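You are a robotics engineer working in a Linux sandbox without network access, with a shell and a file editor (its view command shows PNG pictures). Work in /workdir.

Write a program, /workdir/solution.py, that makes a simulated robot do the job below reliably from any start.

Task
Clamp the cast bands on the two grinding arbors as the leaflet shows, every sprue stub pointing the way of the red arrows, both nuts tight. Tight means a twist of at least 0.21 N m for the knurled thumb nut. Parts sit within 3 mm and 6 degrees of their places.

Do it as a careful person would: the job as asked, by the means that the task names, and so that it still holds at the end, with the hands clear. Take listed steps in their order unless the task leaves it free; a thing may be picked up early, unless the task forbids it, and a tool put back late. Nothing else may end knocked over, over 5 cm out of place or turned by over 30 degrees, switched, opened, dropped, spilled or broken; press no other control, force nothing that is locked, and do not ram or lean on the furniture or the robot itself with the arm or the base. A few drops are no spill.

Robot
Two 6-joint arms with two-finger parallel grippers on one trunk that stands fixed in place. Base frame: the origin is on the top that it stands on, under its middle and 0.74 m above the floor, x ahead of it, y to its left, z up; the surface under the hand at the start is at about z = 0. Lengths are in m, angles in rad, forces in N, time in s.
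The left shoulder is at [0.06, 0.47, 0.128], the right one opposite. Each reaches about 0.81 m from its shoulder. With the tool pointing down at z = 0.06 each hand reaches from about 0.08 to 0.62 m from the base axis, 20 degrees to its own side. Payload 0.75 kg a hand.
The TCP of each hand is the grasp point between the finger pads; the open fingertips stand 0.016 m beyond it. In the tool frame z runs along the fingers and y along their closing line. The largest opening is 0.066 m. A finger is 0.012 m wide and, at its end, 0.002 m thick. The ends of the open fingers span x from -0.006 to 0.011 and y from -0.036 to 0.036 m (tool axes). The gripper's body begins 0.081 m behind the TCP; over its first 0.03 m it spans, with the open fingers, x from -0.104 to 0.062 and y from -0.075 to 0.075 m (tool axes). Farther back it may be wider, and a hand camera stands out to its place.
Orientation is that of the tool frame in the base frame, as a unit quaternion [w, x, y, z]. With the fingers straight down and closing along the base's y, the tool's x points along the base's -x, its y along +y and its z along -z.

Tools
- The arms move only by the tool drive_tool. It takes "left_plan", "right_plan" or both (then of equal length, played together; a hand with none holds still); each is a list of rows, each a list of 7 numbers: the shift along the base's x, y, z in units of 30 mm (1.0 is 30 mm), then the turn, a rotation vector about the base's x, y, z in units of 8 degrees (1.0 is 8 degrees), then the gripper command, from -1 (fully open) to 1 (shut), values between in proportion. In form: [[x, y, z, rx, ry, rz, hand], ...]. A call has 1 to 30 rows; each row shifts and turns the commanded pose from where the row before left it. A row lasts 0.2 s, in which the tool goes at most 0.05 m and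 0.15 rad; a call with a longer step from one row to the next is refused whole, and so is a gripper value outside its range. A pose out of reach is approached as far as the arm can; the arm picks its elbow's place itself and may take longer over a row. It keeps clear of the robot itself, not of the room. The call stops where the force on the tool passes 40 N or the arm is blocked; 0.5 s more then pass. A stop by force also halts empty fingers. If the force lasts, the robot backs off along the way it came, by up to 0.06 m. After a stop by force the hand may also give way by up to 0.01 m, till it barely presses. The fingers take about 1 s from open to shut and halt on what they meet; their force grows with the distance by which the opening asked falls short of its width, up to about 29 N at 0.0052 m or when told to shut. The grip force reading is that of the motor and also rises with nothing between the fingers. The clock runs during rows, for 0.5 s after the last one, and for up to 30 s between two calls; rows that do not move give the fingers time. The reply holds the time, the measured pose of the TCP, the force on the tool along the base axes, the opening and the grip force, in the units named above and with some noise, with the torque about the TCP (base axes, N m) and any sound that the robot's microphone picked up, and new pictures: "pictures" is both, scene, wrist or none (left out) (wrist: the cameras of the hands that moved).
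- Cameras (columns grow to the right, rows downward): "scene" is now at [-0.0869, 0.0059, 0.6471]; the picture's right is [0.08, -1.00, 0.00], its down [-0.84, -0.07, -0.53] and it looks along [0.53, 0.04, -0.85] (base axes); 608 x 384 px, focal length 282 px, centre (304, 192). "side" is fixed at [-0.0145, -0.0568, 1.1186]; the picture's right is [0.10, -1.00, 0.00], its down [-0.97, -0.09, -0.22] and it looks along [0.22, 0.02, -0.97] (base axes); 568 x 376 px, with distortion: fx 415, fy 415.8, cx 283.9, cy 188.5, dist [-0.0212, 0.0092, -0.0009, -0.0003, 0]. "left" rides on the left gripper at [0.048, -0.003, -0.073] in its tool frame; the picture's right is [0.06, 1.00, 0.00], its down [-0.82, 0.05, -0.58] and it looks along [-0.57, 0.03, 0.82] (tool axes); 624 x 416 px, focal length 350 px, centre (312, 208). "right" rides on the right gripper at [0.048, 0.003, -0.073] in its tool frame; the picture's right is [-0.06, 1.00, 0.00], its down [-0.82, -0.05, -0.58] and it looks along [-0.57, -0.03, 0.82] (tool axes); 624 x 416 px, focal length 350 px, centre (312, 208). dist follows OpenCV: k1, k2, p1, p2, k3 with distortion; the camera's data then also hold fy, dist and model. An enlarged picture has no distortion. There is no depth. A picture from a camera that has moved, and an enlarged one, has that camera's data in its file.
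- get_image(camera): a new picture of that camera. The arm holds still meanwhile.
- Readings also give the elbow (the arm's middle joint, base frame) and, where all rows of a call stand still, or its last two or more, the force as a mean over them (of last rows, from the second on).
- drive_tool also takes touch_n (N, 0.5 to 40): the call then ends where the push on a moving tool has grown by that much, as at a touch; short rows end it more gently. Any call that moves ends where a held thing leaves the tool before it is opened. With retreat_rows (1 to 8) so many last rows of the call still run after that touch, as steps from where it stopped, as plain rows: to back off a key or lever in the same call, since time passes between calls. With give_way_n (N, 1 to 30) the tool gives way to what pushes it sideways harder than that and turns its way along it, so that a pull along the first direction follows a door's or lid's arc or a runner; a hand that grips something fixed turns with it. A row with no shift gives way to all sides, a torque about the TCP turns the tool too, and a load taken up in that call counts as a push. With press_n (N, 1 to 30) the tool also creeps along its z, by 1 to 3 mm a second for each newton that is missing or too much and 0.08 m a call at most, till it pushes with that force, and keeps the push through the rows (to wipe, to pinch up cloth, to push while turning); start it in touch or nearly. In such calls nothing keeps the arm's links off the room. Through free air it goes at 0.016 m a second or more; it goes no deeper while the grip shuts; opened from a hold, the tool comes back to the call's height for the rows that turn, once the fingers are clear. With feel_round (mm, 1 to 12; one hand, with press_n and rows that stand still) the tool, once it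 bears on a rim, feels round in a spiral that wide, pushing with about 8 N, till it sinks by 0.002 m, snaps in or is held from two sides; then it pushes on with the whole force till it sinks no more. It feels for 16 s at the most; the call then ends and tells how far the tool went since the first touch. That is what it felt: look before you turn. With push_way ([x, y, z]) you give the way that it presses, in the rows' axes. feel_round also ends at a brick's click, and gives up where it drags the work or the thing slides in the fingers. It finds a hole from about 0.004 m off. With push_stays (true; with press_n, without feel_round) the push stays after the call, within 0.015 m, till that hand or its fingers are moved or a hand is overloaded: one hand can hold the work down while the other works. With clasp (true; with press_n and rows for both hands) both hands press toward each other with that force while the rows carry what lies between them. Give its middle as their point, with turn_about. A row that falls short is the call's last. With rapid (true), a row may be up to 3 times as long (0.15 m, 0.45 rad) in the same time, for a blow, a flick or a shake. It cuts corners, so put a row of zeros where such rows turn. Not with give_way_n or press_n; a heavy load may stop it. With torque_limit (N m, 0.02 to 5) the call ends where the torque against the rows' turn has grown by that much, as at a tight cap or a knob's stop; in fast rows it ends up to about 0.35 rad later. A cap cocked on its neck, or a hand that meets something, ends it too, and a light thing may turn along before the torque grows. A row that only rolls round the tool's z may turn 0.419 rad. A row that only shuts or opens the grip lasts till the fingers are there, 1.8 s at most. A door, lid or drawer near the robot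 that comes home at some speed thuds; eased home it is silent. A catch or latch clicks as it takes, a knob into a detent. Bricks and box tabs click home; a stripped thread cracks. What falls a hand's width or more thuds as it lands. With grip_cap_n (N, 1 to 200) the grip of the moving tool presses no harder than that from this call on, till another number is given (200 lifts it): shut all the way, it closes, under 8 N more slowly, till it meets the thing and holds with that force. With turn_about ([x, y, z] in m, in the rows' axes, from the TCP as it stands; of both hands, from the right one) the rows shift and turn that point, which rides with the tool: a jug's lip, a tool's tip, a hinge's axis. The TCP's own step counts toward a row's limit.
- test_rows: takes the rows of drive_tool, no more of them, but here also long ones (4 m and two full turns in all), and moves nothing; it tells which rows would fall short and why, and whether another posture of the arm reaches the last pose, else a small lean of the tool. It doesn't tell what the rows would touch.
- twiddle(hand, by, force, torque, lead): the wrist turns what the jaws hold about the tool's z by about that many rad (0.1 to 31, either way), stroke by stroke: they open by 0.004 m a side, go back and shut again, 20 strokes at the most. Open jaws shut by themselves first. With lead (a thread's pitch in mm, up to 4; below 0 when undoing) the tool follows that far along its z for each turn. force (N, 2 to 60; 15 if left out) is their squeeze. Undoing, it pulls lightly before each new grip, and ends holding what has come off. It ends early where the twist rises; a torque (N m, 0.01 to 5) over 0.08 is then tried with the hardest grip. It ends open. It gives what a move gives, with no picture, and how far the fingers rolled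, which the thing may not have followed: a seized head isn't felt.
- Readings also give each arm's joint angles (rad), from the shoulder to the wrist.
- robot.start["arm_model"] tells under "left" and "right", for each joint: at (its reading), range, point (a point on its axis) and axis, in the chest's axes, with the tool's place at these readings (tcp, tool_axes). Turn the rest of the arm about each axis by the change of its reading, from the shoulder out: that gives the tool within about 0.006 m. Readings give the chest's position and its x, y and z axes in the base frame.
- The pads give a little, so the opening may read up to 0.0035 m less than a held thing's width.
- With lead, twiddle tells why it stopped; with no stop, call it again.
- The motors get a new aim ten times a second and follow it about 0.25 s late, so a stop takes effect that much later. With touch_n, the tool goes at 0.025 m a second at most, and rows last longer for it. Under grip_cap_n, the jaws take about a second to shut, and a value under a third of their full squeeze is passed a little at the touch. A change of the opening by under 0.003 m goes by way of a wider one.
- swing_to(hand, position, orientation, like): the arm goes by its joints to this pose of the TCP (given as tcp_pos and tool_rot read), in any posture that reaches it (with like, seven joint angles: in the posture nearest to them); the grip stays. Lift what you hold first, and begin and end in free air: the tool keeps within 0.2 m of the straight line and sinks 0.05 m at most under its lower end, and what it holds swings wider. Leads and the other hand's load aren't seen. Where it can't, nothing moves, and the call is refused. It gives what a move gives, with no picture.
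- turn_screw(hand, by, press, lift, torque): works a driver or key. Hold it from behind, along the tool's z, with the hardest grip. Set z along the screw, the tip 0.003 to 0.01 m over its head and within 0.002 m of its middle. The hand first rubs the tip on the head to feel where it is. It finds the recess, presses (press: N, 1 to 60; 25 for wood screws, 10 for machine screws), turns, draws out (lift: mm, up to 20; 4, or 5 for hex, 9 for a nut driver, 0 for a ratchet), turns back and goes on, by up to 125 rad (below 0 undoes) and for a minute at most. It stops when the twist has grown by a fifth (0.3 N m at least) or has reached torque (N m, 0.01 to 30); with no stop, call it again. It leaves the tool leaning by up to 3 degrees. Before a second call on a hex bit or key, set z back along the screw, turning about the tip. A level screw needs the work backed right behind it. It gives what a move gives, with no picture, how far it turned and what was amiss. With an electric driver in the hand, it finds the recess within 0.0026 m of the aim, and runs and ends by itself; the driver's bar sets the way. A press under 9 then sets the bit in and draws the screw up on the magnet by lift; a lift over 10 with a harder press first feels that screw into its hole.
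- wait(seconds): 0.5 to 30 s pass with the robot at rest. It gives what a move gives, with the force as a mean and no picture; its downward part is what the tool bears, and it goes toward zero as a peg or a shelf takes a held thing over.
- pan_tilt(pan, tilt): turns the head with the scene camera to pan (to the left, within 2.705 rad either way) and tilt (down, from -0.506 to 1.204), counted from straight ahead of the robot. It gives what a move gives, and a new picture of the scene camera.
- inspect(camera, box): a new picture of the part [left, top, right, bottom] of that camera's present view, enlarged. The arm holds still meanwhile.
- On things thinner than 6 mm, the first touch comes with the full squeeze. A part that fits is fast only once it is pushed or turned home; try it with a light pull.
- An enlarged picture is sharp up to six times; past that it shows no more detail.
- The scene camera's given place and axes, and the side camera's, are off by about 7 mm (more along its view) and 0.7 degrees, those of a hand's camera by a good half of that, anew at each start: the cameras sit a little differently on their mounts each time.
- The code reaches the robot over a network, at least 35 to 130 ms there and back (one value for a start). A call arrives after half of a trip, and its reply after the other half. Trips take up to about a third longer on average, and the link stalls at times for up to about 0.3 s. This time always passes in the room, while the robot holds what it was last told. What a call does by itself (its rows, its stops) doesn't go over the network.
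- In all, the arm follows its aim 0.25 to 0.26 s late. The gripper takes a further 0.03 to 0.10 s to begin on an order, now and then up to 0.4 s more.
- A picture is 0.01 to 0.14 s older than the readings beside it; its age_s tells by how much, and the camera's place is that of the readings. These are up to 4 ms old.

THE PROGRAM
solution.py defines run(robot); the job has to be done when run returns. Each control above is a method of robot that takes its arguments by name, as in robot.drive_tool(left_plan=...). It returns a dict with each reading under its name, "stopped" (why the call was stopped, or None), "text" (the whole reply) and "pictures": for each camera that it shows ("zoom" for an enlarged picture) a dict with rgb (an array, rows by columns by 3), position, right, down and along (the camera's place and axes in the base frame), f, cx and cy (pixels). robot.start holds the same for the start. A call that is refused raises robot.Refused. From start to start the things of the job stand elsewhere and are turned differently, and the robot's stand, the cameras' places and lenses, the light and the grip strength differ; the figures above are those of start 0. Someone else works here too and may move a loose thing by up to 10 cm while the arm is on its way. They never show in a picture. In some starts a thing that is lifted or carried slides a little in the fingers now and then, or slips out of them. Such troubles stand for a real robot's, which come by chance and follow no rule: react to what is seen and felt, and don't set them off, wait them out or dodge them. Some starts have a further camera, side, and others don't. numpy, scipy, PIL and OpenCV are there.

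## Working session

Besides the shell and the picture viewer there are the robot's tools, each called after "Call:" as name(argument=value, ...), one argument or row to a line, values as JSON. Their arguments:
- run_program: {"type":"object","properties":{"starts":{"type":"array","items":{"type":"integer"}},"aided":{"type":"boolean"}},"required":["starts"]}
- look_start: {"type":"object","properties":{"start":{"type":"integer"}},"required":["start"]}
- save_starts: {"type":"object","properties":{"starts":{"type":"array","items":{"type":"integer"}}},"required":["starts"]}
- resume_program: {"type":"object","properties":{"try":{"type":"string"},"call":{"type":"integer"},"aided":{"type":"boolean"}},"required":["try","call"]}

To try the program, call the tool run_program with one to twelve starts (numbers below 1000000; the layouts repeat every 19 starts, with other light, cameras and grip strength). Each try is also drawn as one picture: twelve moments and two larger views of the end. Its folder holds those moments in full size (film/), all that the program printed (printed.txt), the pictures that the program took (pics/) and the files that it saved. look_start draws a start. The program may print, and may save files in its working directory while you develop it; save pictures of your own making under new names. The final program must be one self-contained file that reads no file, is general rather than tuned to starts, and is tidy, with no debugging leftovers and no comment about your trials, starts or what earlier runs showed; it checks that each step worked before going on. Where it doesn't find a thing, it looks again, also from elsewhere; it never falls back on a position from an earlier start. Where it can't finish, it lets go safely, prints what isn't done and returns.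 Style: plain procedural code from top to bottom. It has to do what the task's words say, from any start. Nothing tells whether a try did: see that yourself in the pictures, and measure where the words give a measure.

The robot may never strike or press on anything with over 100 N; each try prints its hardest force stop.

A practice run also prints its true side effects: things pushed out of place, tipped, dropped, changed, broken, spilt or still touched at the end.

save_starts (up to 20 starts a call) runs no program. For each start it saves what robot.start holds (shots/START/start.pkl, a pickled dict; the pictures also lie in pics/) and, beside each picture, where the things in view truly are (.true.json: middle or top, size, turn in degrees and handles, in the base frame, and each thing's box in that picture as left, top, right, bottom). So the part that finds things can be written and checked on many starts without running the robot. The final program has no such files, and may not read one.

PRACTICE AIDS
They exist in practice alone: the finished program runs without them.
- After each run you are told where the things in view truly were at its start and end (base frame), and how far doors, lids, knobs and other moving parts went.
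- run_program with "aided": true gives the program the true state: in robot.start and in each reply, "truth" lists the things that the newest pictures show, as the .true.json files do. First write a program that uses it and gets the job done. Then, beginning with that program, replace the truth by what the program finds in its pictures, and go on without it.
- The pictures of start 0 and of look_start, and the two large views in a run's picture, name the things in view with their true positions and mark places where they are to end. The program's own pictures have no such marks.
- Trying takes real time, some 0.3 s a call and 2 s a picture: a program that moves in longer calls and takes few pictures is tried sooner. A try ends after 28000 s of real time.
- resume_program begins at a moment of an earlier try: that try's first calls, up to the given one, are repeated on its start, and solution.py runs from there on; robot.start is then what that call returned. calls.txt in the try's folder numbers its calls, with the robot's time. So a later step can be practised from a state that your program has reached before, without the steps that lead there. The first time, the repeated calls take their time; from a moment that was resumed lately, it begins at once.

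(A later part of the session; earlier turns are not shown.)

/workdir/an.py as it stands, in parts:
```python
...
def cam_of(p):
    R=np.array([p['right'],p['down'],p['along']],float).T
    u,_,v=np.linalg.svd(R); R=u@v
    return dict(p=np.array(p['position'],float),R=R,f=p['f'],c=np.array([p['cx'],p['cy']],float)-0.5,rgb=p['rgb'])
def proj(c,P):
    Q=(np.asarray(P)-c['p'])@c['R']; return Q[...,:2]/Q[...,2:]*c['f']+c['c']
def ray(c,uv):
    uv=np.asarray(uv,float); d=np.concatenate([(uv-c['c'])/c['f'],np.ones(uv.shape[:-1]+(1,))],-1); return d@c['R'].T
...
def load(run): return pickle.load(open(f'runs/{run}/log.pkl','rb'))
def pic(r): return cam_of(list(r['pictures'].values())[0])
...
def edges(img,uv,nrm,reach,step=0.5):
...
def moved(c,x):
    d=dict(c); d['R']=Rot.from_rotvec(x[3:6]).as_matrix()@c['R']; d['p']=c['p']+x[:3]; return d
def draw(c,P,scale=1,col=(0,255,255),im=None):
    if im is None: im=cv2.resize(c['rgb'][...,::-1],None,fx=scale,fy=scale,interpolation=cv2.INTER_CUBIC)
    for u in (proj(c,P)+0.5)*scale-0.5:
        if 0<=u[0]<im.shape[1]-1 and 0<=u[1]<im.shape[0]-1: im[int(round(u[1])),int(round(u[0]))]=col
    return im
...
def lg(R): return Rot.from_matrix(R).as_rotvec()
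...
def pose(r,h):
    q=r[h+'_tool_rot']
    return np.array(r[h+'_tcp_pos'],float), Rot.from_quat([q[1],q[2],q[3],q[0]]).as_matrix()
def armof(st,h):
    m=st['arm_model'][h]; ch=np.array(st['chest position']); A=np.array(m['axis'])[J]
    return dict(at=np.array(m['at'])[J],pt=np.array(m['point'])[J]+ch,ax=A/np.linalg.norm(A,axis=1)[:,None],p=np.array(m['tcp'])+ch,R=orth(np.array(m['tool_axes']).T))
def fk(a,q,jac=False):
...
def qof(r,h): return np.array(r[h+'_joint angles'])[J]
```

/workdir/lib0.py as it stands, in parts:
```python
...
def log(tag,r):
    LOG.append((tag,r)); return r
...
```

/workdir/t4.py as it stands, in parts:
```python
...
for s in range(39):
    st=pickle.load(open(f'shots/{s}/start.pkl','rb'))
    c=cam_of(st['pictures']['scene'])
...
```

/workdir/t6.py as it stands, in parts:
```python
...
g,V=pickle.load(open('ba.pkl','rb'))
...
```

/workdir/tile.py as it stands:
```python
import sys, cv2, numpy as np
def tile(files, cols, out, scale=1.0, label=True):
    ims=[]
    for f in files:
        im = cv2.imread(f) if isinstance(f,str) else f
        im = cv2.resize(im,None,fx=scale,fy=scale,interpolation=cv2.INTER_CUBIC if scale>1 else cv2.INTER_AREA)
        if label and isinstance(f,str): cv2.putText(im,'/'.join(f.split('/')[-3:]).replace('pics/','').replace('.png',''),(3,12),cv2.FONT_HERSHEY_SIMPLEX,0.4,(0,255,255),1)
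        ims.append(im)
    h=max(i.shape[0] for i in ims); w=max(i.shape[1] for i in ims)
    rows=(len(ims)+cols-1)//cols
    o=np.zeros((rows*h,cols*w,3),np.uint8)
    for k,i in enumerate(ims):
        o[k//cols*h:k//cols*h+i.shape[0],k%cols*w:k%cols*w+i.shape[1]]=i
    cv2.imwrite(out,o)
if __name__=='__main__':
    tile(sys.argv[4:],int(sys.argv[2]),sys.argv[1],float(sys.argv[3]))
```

```bash
cd /workdir && rm -f v/*.png; python3 -c "
from an import *
from tile import tile
L=load('004_start0')
ims=[pic(r)['rgb'][...,::-1] for t,r in L if t=='grip']
for t,r in L:
    if t=='grip': print(r['hand'],r[r['hand']+'_finger_gap'],pose(r,r['hand'])[0], ((pic(r)['p']-pose(r,r['hand'])[0])@pose(r,r['hand'])[1]))
tile(ims,2,'v/a.png',1.4)
"
```

```text
left 0.033 [0.1705 0.3228 0.0816] [ 0.0484 -0.0027 -0.0728]
left 0.0229 [0.1701 0.3233 0.0812] [ 0.0483 -0.0023 -0.0729]
left 0.0133 [0.1694 0.323  0.0809] [ 0.048  -0.0025 -0.073 ]
left 0.0 [0.1699 0.323  0.0805] [ 0.048  -0.0024 -0.073 ]
```

View /workdir/v/a.png

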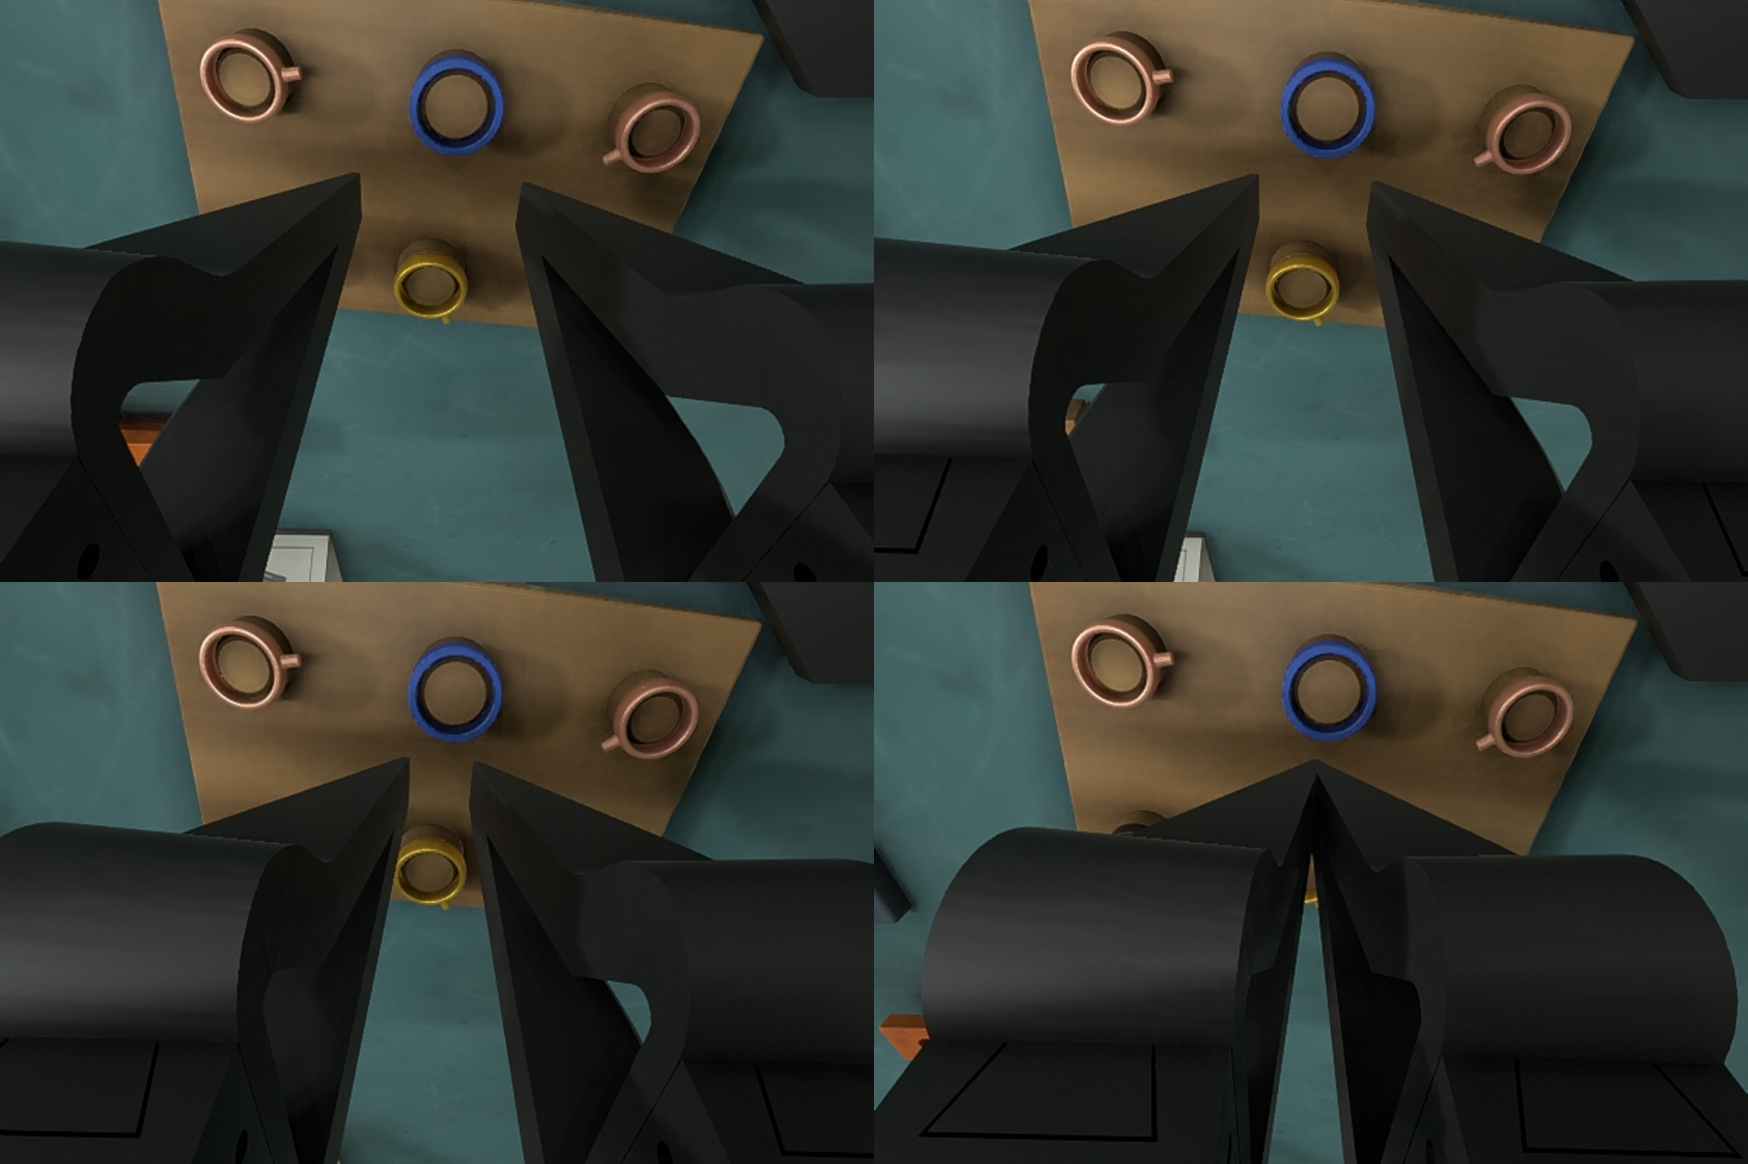

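```bash
cd /workdir && cat > t8.py <<'EOF'
from an import *
from tile import tile
V=[]
def add(r,h,key):
    c=cam_of(r['pictures'][h]);p,R=pose(r,h);c['p']=(c['p']-p)@R;c['R']=R.T@c['R'];c['img']=np.log(c['rgb'].astype(np.float32)+8)*40
    V.append(dict(c=c,gap=r[h+'_finger_gap'],key=key))
for t,r in load('004_start0'):
    if t=='grip' and r['left_finger_gap']>0.005: add(r,'left',(0,'left'))
for s in range(39):
    r=pickle.load(open(f'shots/{s}/start.pkl','rb'))
    for h in('left','right'): add(r,h,(s,h))
for h in('left','right'):
    M=np.array([np.r_[v['c']['p']*1000,np.degrees(lg(v['c']['R'])),v['c']['f'],v['gap']*1000] for v in V if v['key'][1]==h]);print(M.mean(0),M.std(0))
c=V[0]['c']
def hit(uv,ax,val):
    d=ray(c,uv);return c['p']+d*(val-c['p'][ax])/d[ax]
g0=np.array([hit((71,174),0,-0.012),hit((255.7,123.6),2,0.016),hit((258,155),2,0.016),hit((193,400),1,-0.018)]);g0[:,1]=-g0[:,1]-0.0165
print(g0*1000)
def model(g,gap):
    P=[];T=[]
    for s in(-1,1):
        G=(g.reshape(4,3)+[0,gap/2,0])*[1,s,1]
        for i,(a,b,n) in enumerate(((0.25,0.96,16),(0.15,0.85,8),(0.03,0.9,20))):
            t=np.linspace(a,b,n)[:,None];P.append(G[i]+(G[i+1]-G[i])*t);T.append(np.tile(G[i+1]-G[i],(n,1)))
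    return np.vstack(P),np.vstack(T)
def measure(v,x,g,reach):
    c=moved(v['c'],x);P,T=model(g,v['gap']);uv=proj(c,P);tn=proj(c,P+T*1e-3)-uv;tn/=np.linalg.norm(tn,axis=1)[:,None];n=np.c_[-tn[:,1],tn[:,0]]
    off,st=edges(c['rgb'].astype(np.float32),uv,n,reach);ok=(st>3)&(uv>3).all(1)&(uv<[620,412]).all(1)
    return ok,uv+n*off[:,None],n
def res(v,x,g,m):
    ok,q,n=m;return ((proj(moved(v['c'],x),model(g,v['gap'])[0][ok])-q[ok])*n[ok]).sum(1)
keys=sorted({v['key'] for v in V});X={k:np.zeros(6) for k in keys};g=g0.ravel().copy();g00=g.copy()
W=np.diag(1/np.r_[[0.003]*3,[0.005]*3]**2)
for it,reach in enumerate([30,30,30,20,12,8,5,3,3,3,2,2,2,2]):
    H=np.eye(12)/0.01**2;b=H@(g-g00);keep={};rr=[]
    for k in keys:
        A=np.zeros((18,18));bb=np.zeros(18);A[:6,:6]=W;bb[:6]=W@X[k]
        for v in V:
            if v['key']!=k: continue
            m=measure(v,X[k],g,reach);f=lambda z:res(v,X[k]+z[:6],g+z[6:],m);r=f(np.zeros(18));Jc=np.array([(f(e*1e-6)-r)/1e-6 for e in np.eye(18)]).T
            w=1/(1+(r/max(.4,reach/4))**2)/max(.4,reach/4)**2;A+=Jc.T@(Jc*w[:,None]);bb+=Jc.T@(w*r);rr.append(np.median(abs(r)))
        Ai=np.linalg.inv(A[:6,:6]);S=A[6:,:6]@Ai;H+=A[6:,6:]-S@A[:6,6:];b+=bb[6:]-S@bb[:6];keep[k]=(Ai,A[:6,6:],bb[:6])
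    dg=-np.linalg.solve(H,b)*(it>2);g+=dg
    for k in keys: Ai,B,b6=keep[k];X[k]=X[k]-Ai@(b6+B@dg)
    print(reach,np.median(rr).round(2),np.max(rr).round(2),end=' | ')
print();print(g.reshape(4,3)*1000)
for h in('left','right'):
    M=np.array([X[k] for k in keys if k[1]==h])*np.r_[[1000]*3,[57.3]*3];print(h,M.mean(0),M.std(0),abs(M).max(0))
for k in keys:
    if k[0] in(0,22,24,9):print(k,X[k]*np.r_[[1000]*3,[57.3]*3])
tile([draw(moved(v['c'],X[v['key']]),model(g,v['gap'])[0]) for v in (V[1],V[4],V[20],V[41])],2,'v/a.png')
EOF
python3 t8.py; python3 t6.py 2>&1 | grep -E "007|dq"
```

```text
[ 47.7489  -2.8369 -72.8256 -28.0888 -26.4551  83.6078 350.4     62.9262] [ 0.4802  0.3898  0.2455  0.0665  0.0785  0.0771  0.     11.2633]
[ 47.7515   2.9244 -73.1405 -26.898  -28.5291  90.2077 350.4     65.9615] [0.3442 0.303  0.2736 0.0695 0.0829 0.0745 0.     0.1674]
[[-12.      60.211   26.1401]
 [ 12.611   -1.2309  16.    ]
 [  3.4339  -1.5771  16.    ]
 [ -9.2263   1.5    -44.8328]]
30 10.29 22.87 | 30 4.46 16.29 | 30 3.44 11.68 | 20 3.04 10.38 | 12 1.0 4.07 | 8 0.35 2.01 | 5 0.21 0.87 | 3 0.16 0.82 | 3 0.13 1.19 | 3 0.14 1.15 | 2 0.14 1.12 | 2 0.13 1.14 | 2 0.13 1.13 | 2 0.13 1.13 | 
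[[ 10.6675  29.7939 -13.7917]
 [  8.8002  -0.0679  16.4317]
 [ -1.3111  -0.2235  16.1329]
 [-21.0645   5.1203 -40.3521]]
left [ 0.2731 -0.2664 -0.4397 -0.1879  0.0489 -0.1068] [2.9205 2.0267 4.4867 0.2333 0.2347 0.2852] [ 6.4198  4.3783 11.4856  0.6207  0.7703  0.8177]
right [-0.2781  0.2858  0.5201  0.1301 -0.048   0.2055] [2.9243 2.595  5.2419 0.2369 0.2459 0.2945] [ 6.3701  6.0681 15.8889  0.6568  0.4636  0.7184]
(0, 'left') [-2.5564 -0.3459 -4.5795  0.2021  0.3663  0.396 ]
(0, 'right') [-4.6896 -0.0531  4.7194  0.3463 -0.4119 -0.2441]
(9, 'left') [ 3.4726  1.0428 -1.6043 -0.2705  0.4781 -0.0264]
(9, 'right') [ 0.4186  4.95   -1.1959  0.6234 -0.4636  0.7184]
(22, 'left') [-1.039  -0.9385  1.627  -0.391  -0.1598 -0.2751]
(22, 'right') [ 5.1711  2.8732 -9.4533  0.2297 -0.1354  0.2899]
(24, 'left') [-2.2923 -0.4442  3.2301 -0.3252 -0.1662 -0.1837]
(24, 'right') [ 6.3701  1.7094 -5.9892  0.1277 -0.0055 -0.0742]
007_start0 [ 0.     -0.0033 -0.0003]
  dq [ 0.99  0.03  0.3  -1.24 -1.66 -2.21] cam [-0.8 -1.7 -2.7] [-0.28 -0.19  0.12] 0.007 [-0.1  0.   0.2]
  dq [-0.39 -0.51  0.11  0.27  0.79  0.67] cam [-4.5 -0.5  6.5] [ 0.21 -0.12  0.04] -0.008 [ 0.1 -0.  -0.3]
007_start22 [-0.009   0.0071  0.    ]
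  dq [ 0.41 -0.36  0.61 -1.46 -2.19  1.22] cam [-3.  -1.6  4.3] [-0.6   0.29 -0.05] 0.012 [-0.   0.2 -0.3]
  dq [-0.75 -0.34 -0.01  1.81 -1.29  1.58] cam [ 4.2  1.3 -4.9] [-0.12  0.07  0.07] 0.029 [ 0.  -0.2  0.2]
007_start24 [ 0.002   0.0099 -0.0025]
  dq [ 1.09 -0.36  0.68  0.   -2.45  2.19] cam [-2.1 -1.   3.7] [-0.35 -0.41 -0.09] 0.012 [-0.3  0.5 -0.2]
  dq [-0.91 -1.27  1.19  1.34  1.59 -1.34] cam [ 4.7  2.2 -0.5] [ 0.33  0.12 -0.08] 0.033 [ 0.3 -0.6  0.1]
007_start9 [ 0.0089 -0.0119 -0.0006]
  dq [-0.24 -0.76  0.17  2.06 -2.46 -1.3 ] cam [ 3.2 -0.5  4. ] [-0.66  0.35  0.07] 0.001 [-0.1  0.3 -0.2]
  dq [ 0.04 -0.69  0.21 -0.99 -1.32  0.83] cam [0.  5.5 4.8] [ 0.86 -0.27  0.01] 0.005 [ 0.1 -0.2 -0.3]
```

```bash
cd /workdir && rm -f v/*.png; python3 -c "
from an import *
from tile import tile
L=load('009_start0')
ims=[]
for i,(t,r) in enumerate(L):
    if t=='grip':
        c=pic(r);p,R=pose(r['read'],'left');im=cv2.resize(np.clip(c['rgb'][...,::-1]*2.0,0,255).astype(np.uint8),None,fx=1.5,fy=1.5,interpolation=cv2.INTER_CUBIC)
        for z in np.arange(0.016,-0.13,-0.02):
            for ax,col in ((0,(0,0,255)),(1,(0,255,0))):
                for d in np.arange(-0.1,0.101,0.02):
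                    v=np.array([0,0,z]);v[ax]=d;u=(proj(c,p+R@v)+.5)*1.5
                    cv2.circle(im,tuple(int(x) for x in u),2,col,-1)
        ims.append(im)
tile(ims,2,'v/a.png')
L=load('007_start0');st=L[0][1];E=[]
for t,r in L:
    if t=='plate':
        h=r['hand'];a=armof(st,h);p,R=fk(a,qof(r,h));p1,R1=pose(r,h);c=pic(r);E.append(np.r_[(p-p1)*1000,lg(R@R1.T)*1000,(c['p']-p)@R*1000,lg(R.T@c['R'])*1000])
print(np.array(E).round(1)[:9]); print({k:v for k,v in r['pictures'].items()} if 0 else '', {k:v for k,v in list(L[12][1]['pictures'].values())[0].items() if k!='rgb'})
"
```

```text
[[   0.     0.     0.     0.5    0.9    0.4   47.8   -2.7  -72.7 -487.8 -460.4 1460.4]
 [   0.1   -0.2    0.    -2.8   -0.9    0.8   48.1   -2.2  -72.6 -488.7 -458.7 1460.9]
 [   0.2   -0.1   -0.4    0.3    0.7    2.1   48.4   -2.9  -73.3 -487.8 -463.2 1459.9]
 [   0.1   -0.    -0.6    1.2    0.3    1.5   48.2   -3.4  -73.3 -489.7 -464.  1459.8]
 [   0.1   -0.1   -0.1   -0.3    1.4    0.6   48.4   -3.2  -73.1 -489.5 -463.  1458.3]
 [   0.3    0.3   -0.2    2.6    0.     1.8   48.3   -3.   -72.9 -487.2 -462.8 1459.9]
 [   0.1   -0.1   -0.3    1.8   -0.6   -1.1   48.3   -2.3  -73.  -487.6 -459.8 1458.8]
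 [   0.2    0.3    0.1   -0.3    2.3    1.4   48.1   -2.5  -72.6 -489.8 -459.4 1459.9]
 [   0.    -0.2   -0.4   -0.3    0.6   -1.1   48.    -2.3  -73.3 -488.7 -459.8 1459. ]]
 {'position': array([0.1144, 0.0485, 0.2855]), 'right': array([-0.0601,  0.998 ,  0.0208]), 'down': array([0.8223, 0.0376, 0.5677]), 'along': array([ 0.5658,  0.0512, -0.8229]), 'f': 350.4, 'cx': 312.0, 'cy': 208.0, 'age_s': 0.057}
```

View /workdir/v/a.png

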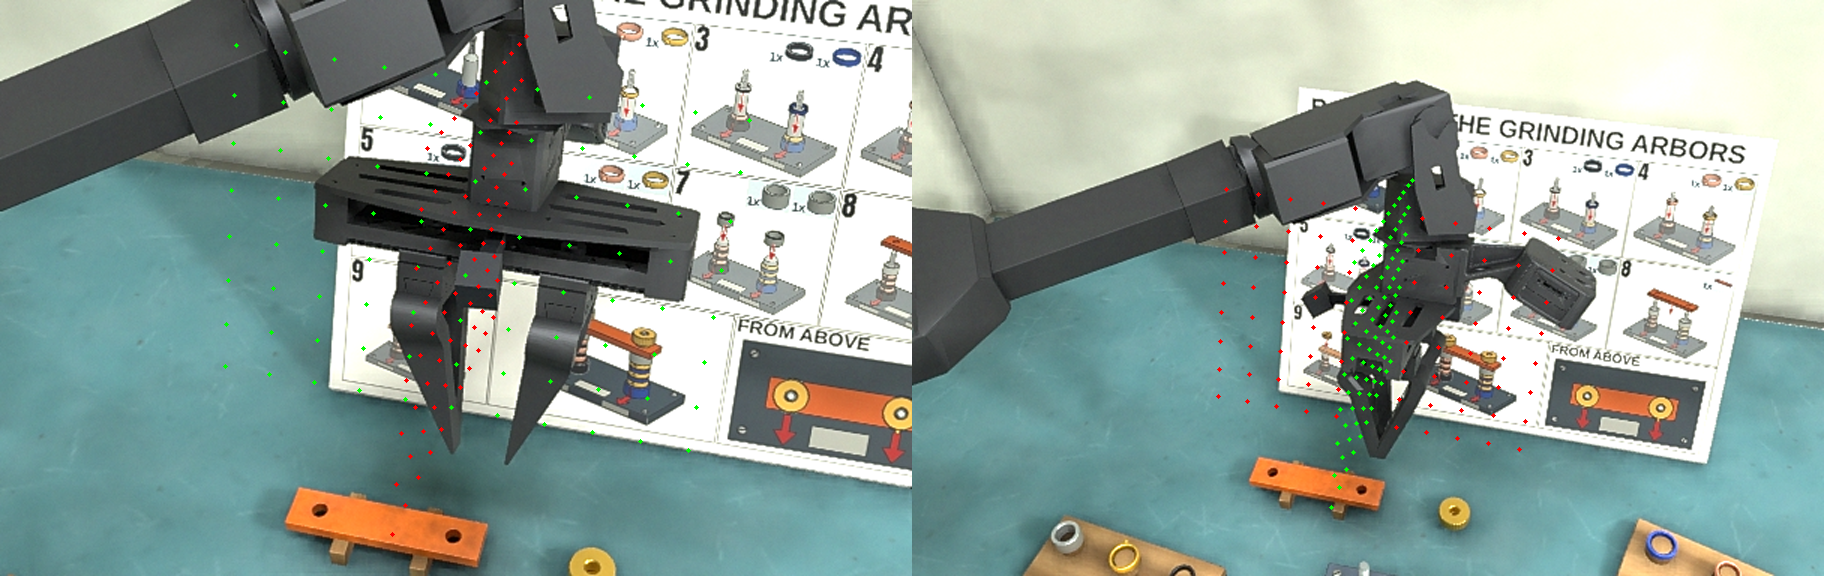

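```bash
cd /workdir && rm -f v/*.png; python3 -c "
from an import *
from tile import tile
ims=[]
for run in ('007_start22','007_start9'):
  L=load(run);seen=set()
  for i,(t,r) in enumerate(L):
    if t=='partz' :
        th=L[i-1][1]['thing']
        if th['name'] in seen: continue
        seen.add(th['name'])
        c=pic(r);im=c['rgb'][...,::-1];ims.append(np.ascontiguousarray(im[58:358,162:462]));print(th['name'],c['f'],pose(L[i-1][1],L[i-1][1]['hand'])[0],th['centre'])
tile(ims,6,'v/a.png')
"
```

```text
cast rose gold band 878.0 [0.0878 0.2486 0.0773] [0.097, 0.247, 0.024]
blue spacer 874.5 [0.0617 0.215  0.0761] [0.067, 0.203, 0.024]
small clamp collar 872.7 [0.1343 0.2183 0.0765] [0.147, 0.217, 0.028]
cast yellow gold band 872.7 [0.1149 0.1803 0.0743] [0.119, 0.17, 0.024]
black spacer 874.5 [0.0914 0.1389 0.0738] [0.088, 0.124, 0.024]
orange bridge bar 874.5 [0.3158 0.02   0.1157] [0.316, 0.01, 0.018]
knurled thumb nut 878.0 [0.2831 0.1867 0.0743] [0.284, 0.175, 0.008]
large clamp collar 872.7 [ 0.2616 -0.2836  0.075 ] [0.261, -0.272, 0.028]
cast rose gold band 874.5 [0.1042 0.2741 0.0752] [0.114, 0.273, 0.024]
blue spacer 878.0 [0.0857 0.2344 0.0751] [0.091, 0.225, 0.024]
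small clamp collar 872.7 [0.1568 0.2529 0.074 ] [0.169, 0.251, 0.028]
cast yellow gold band 872.7 [0.1417 0.2129 0.0761] [0.148, 0.201, 0.024]
black spacer 874.5 [0.1253 0.1657 0.1187] [0.124, 0.15, 0.024]
orange bridge bar 874.5 [0.2898 0.0195 0.1166] [0.29, 0.005, 0.018]
knurled thumb nut 874.5 [0.2516 0.1391 0.1177] [0.252, 0.124, 0.008]
large clamp collar 874.5 [ 0.1444 -0.2689  0.0738] [0.143, -0.254, 0.028]
```

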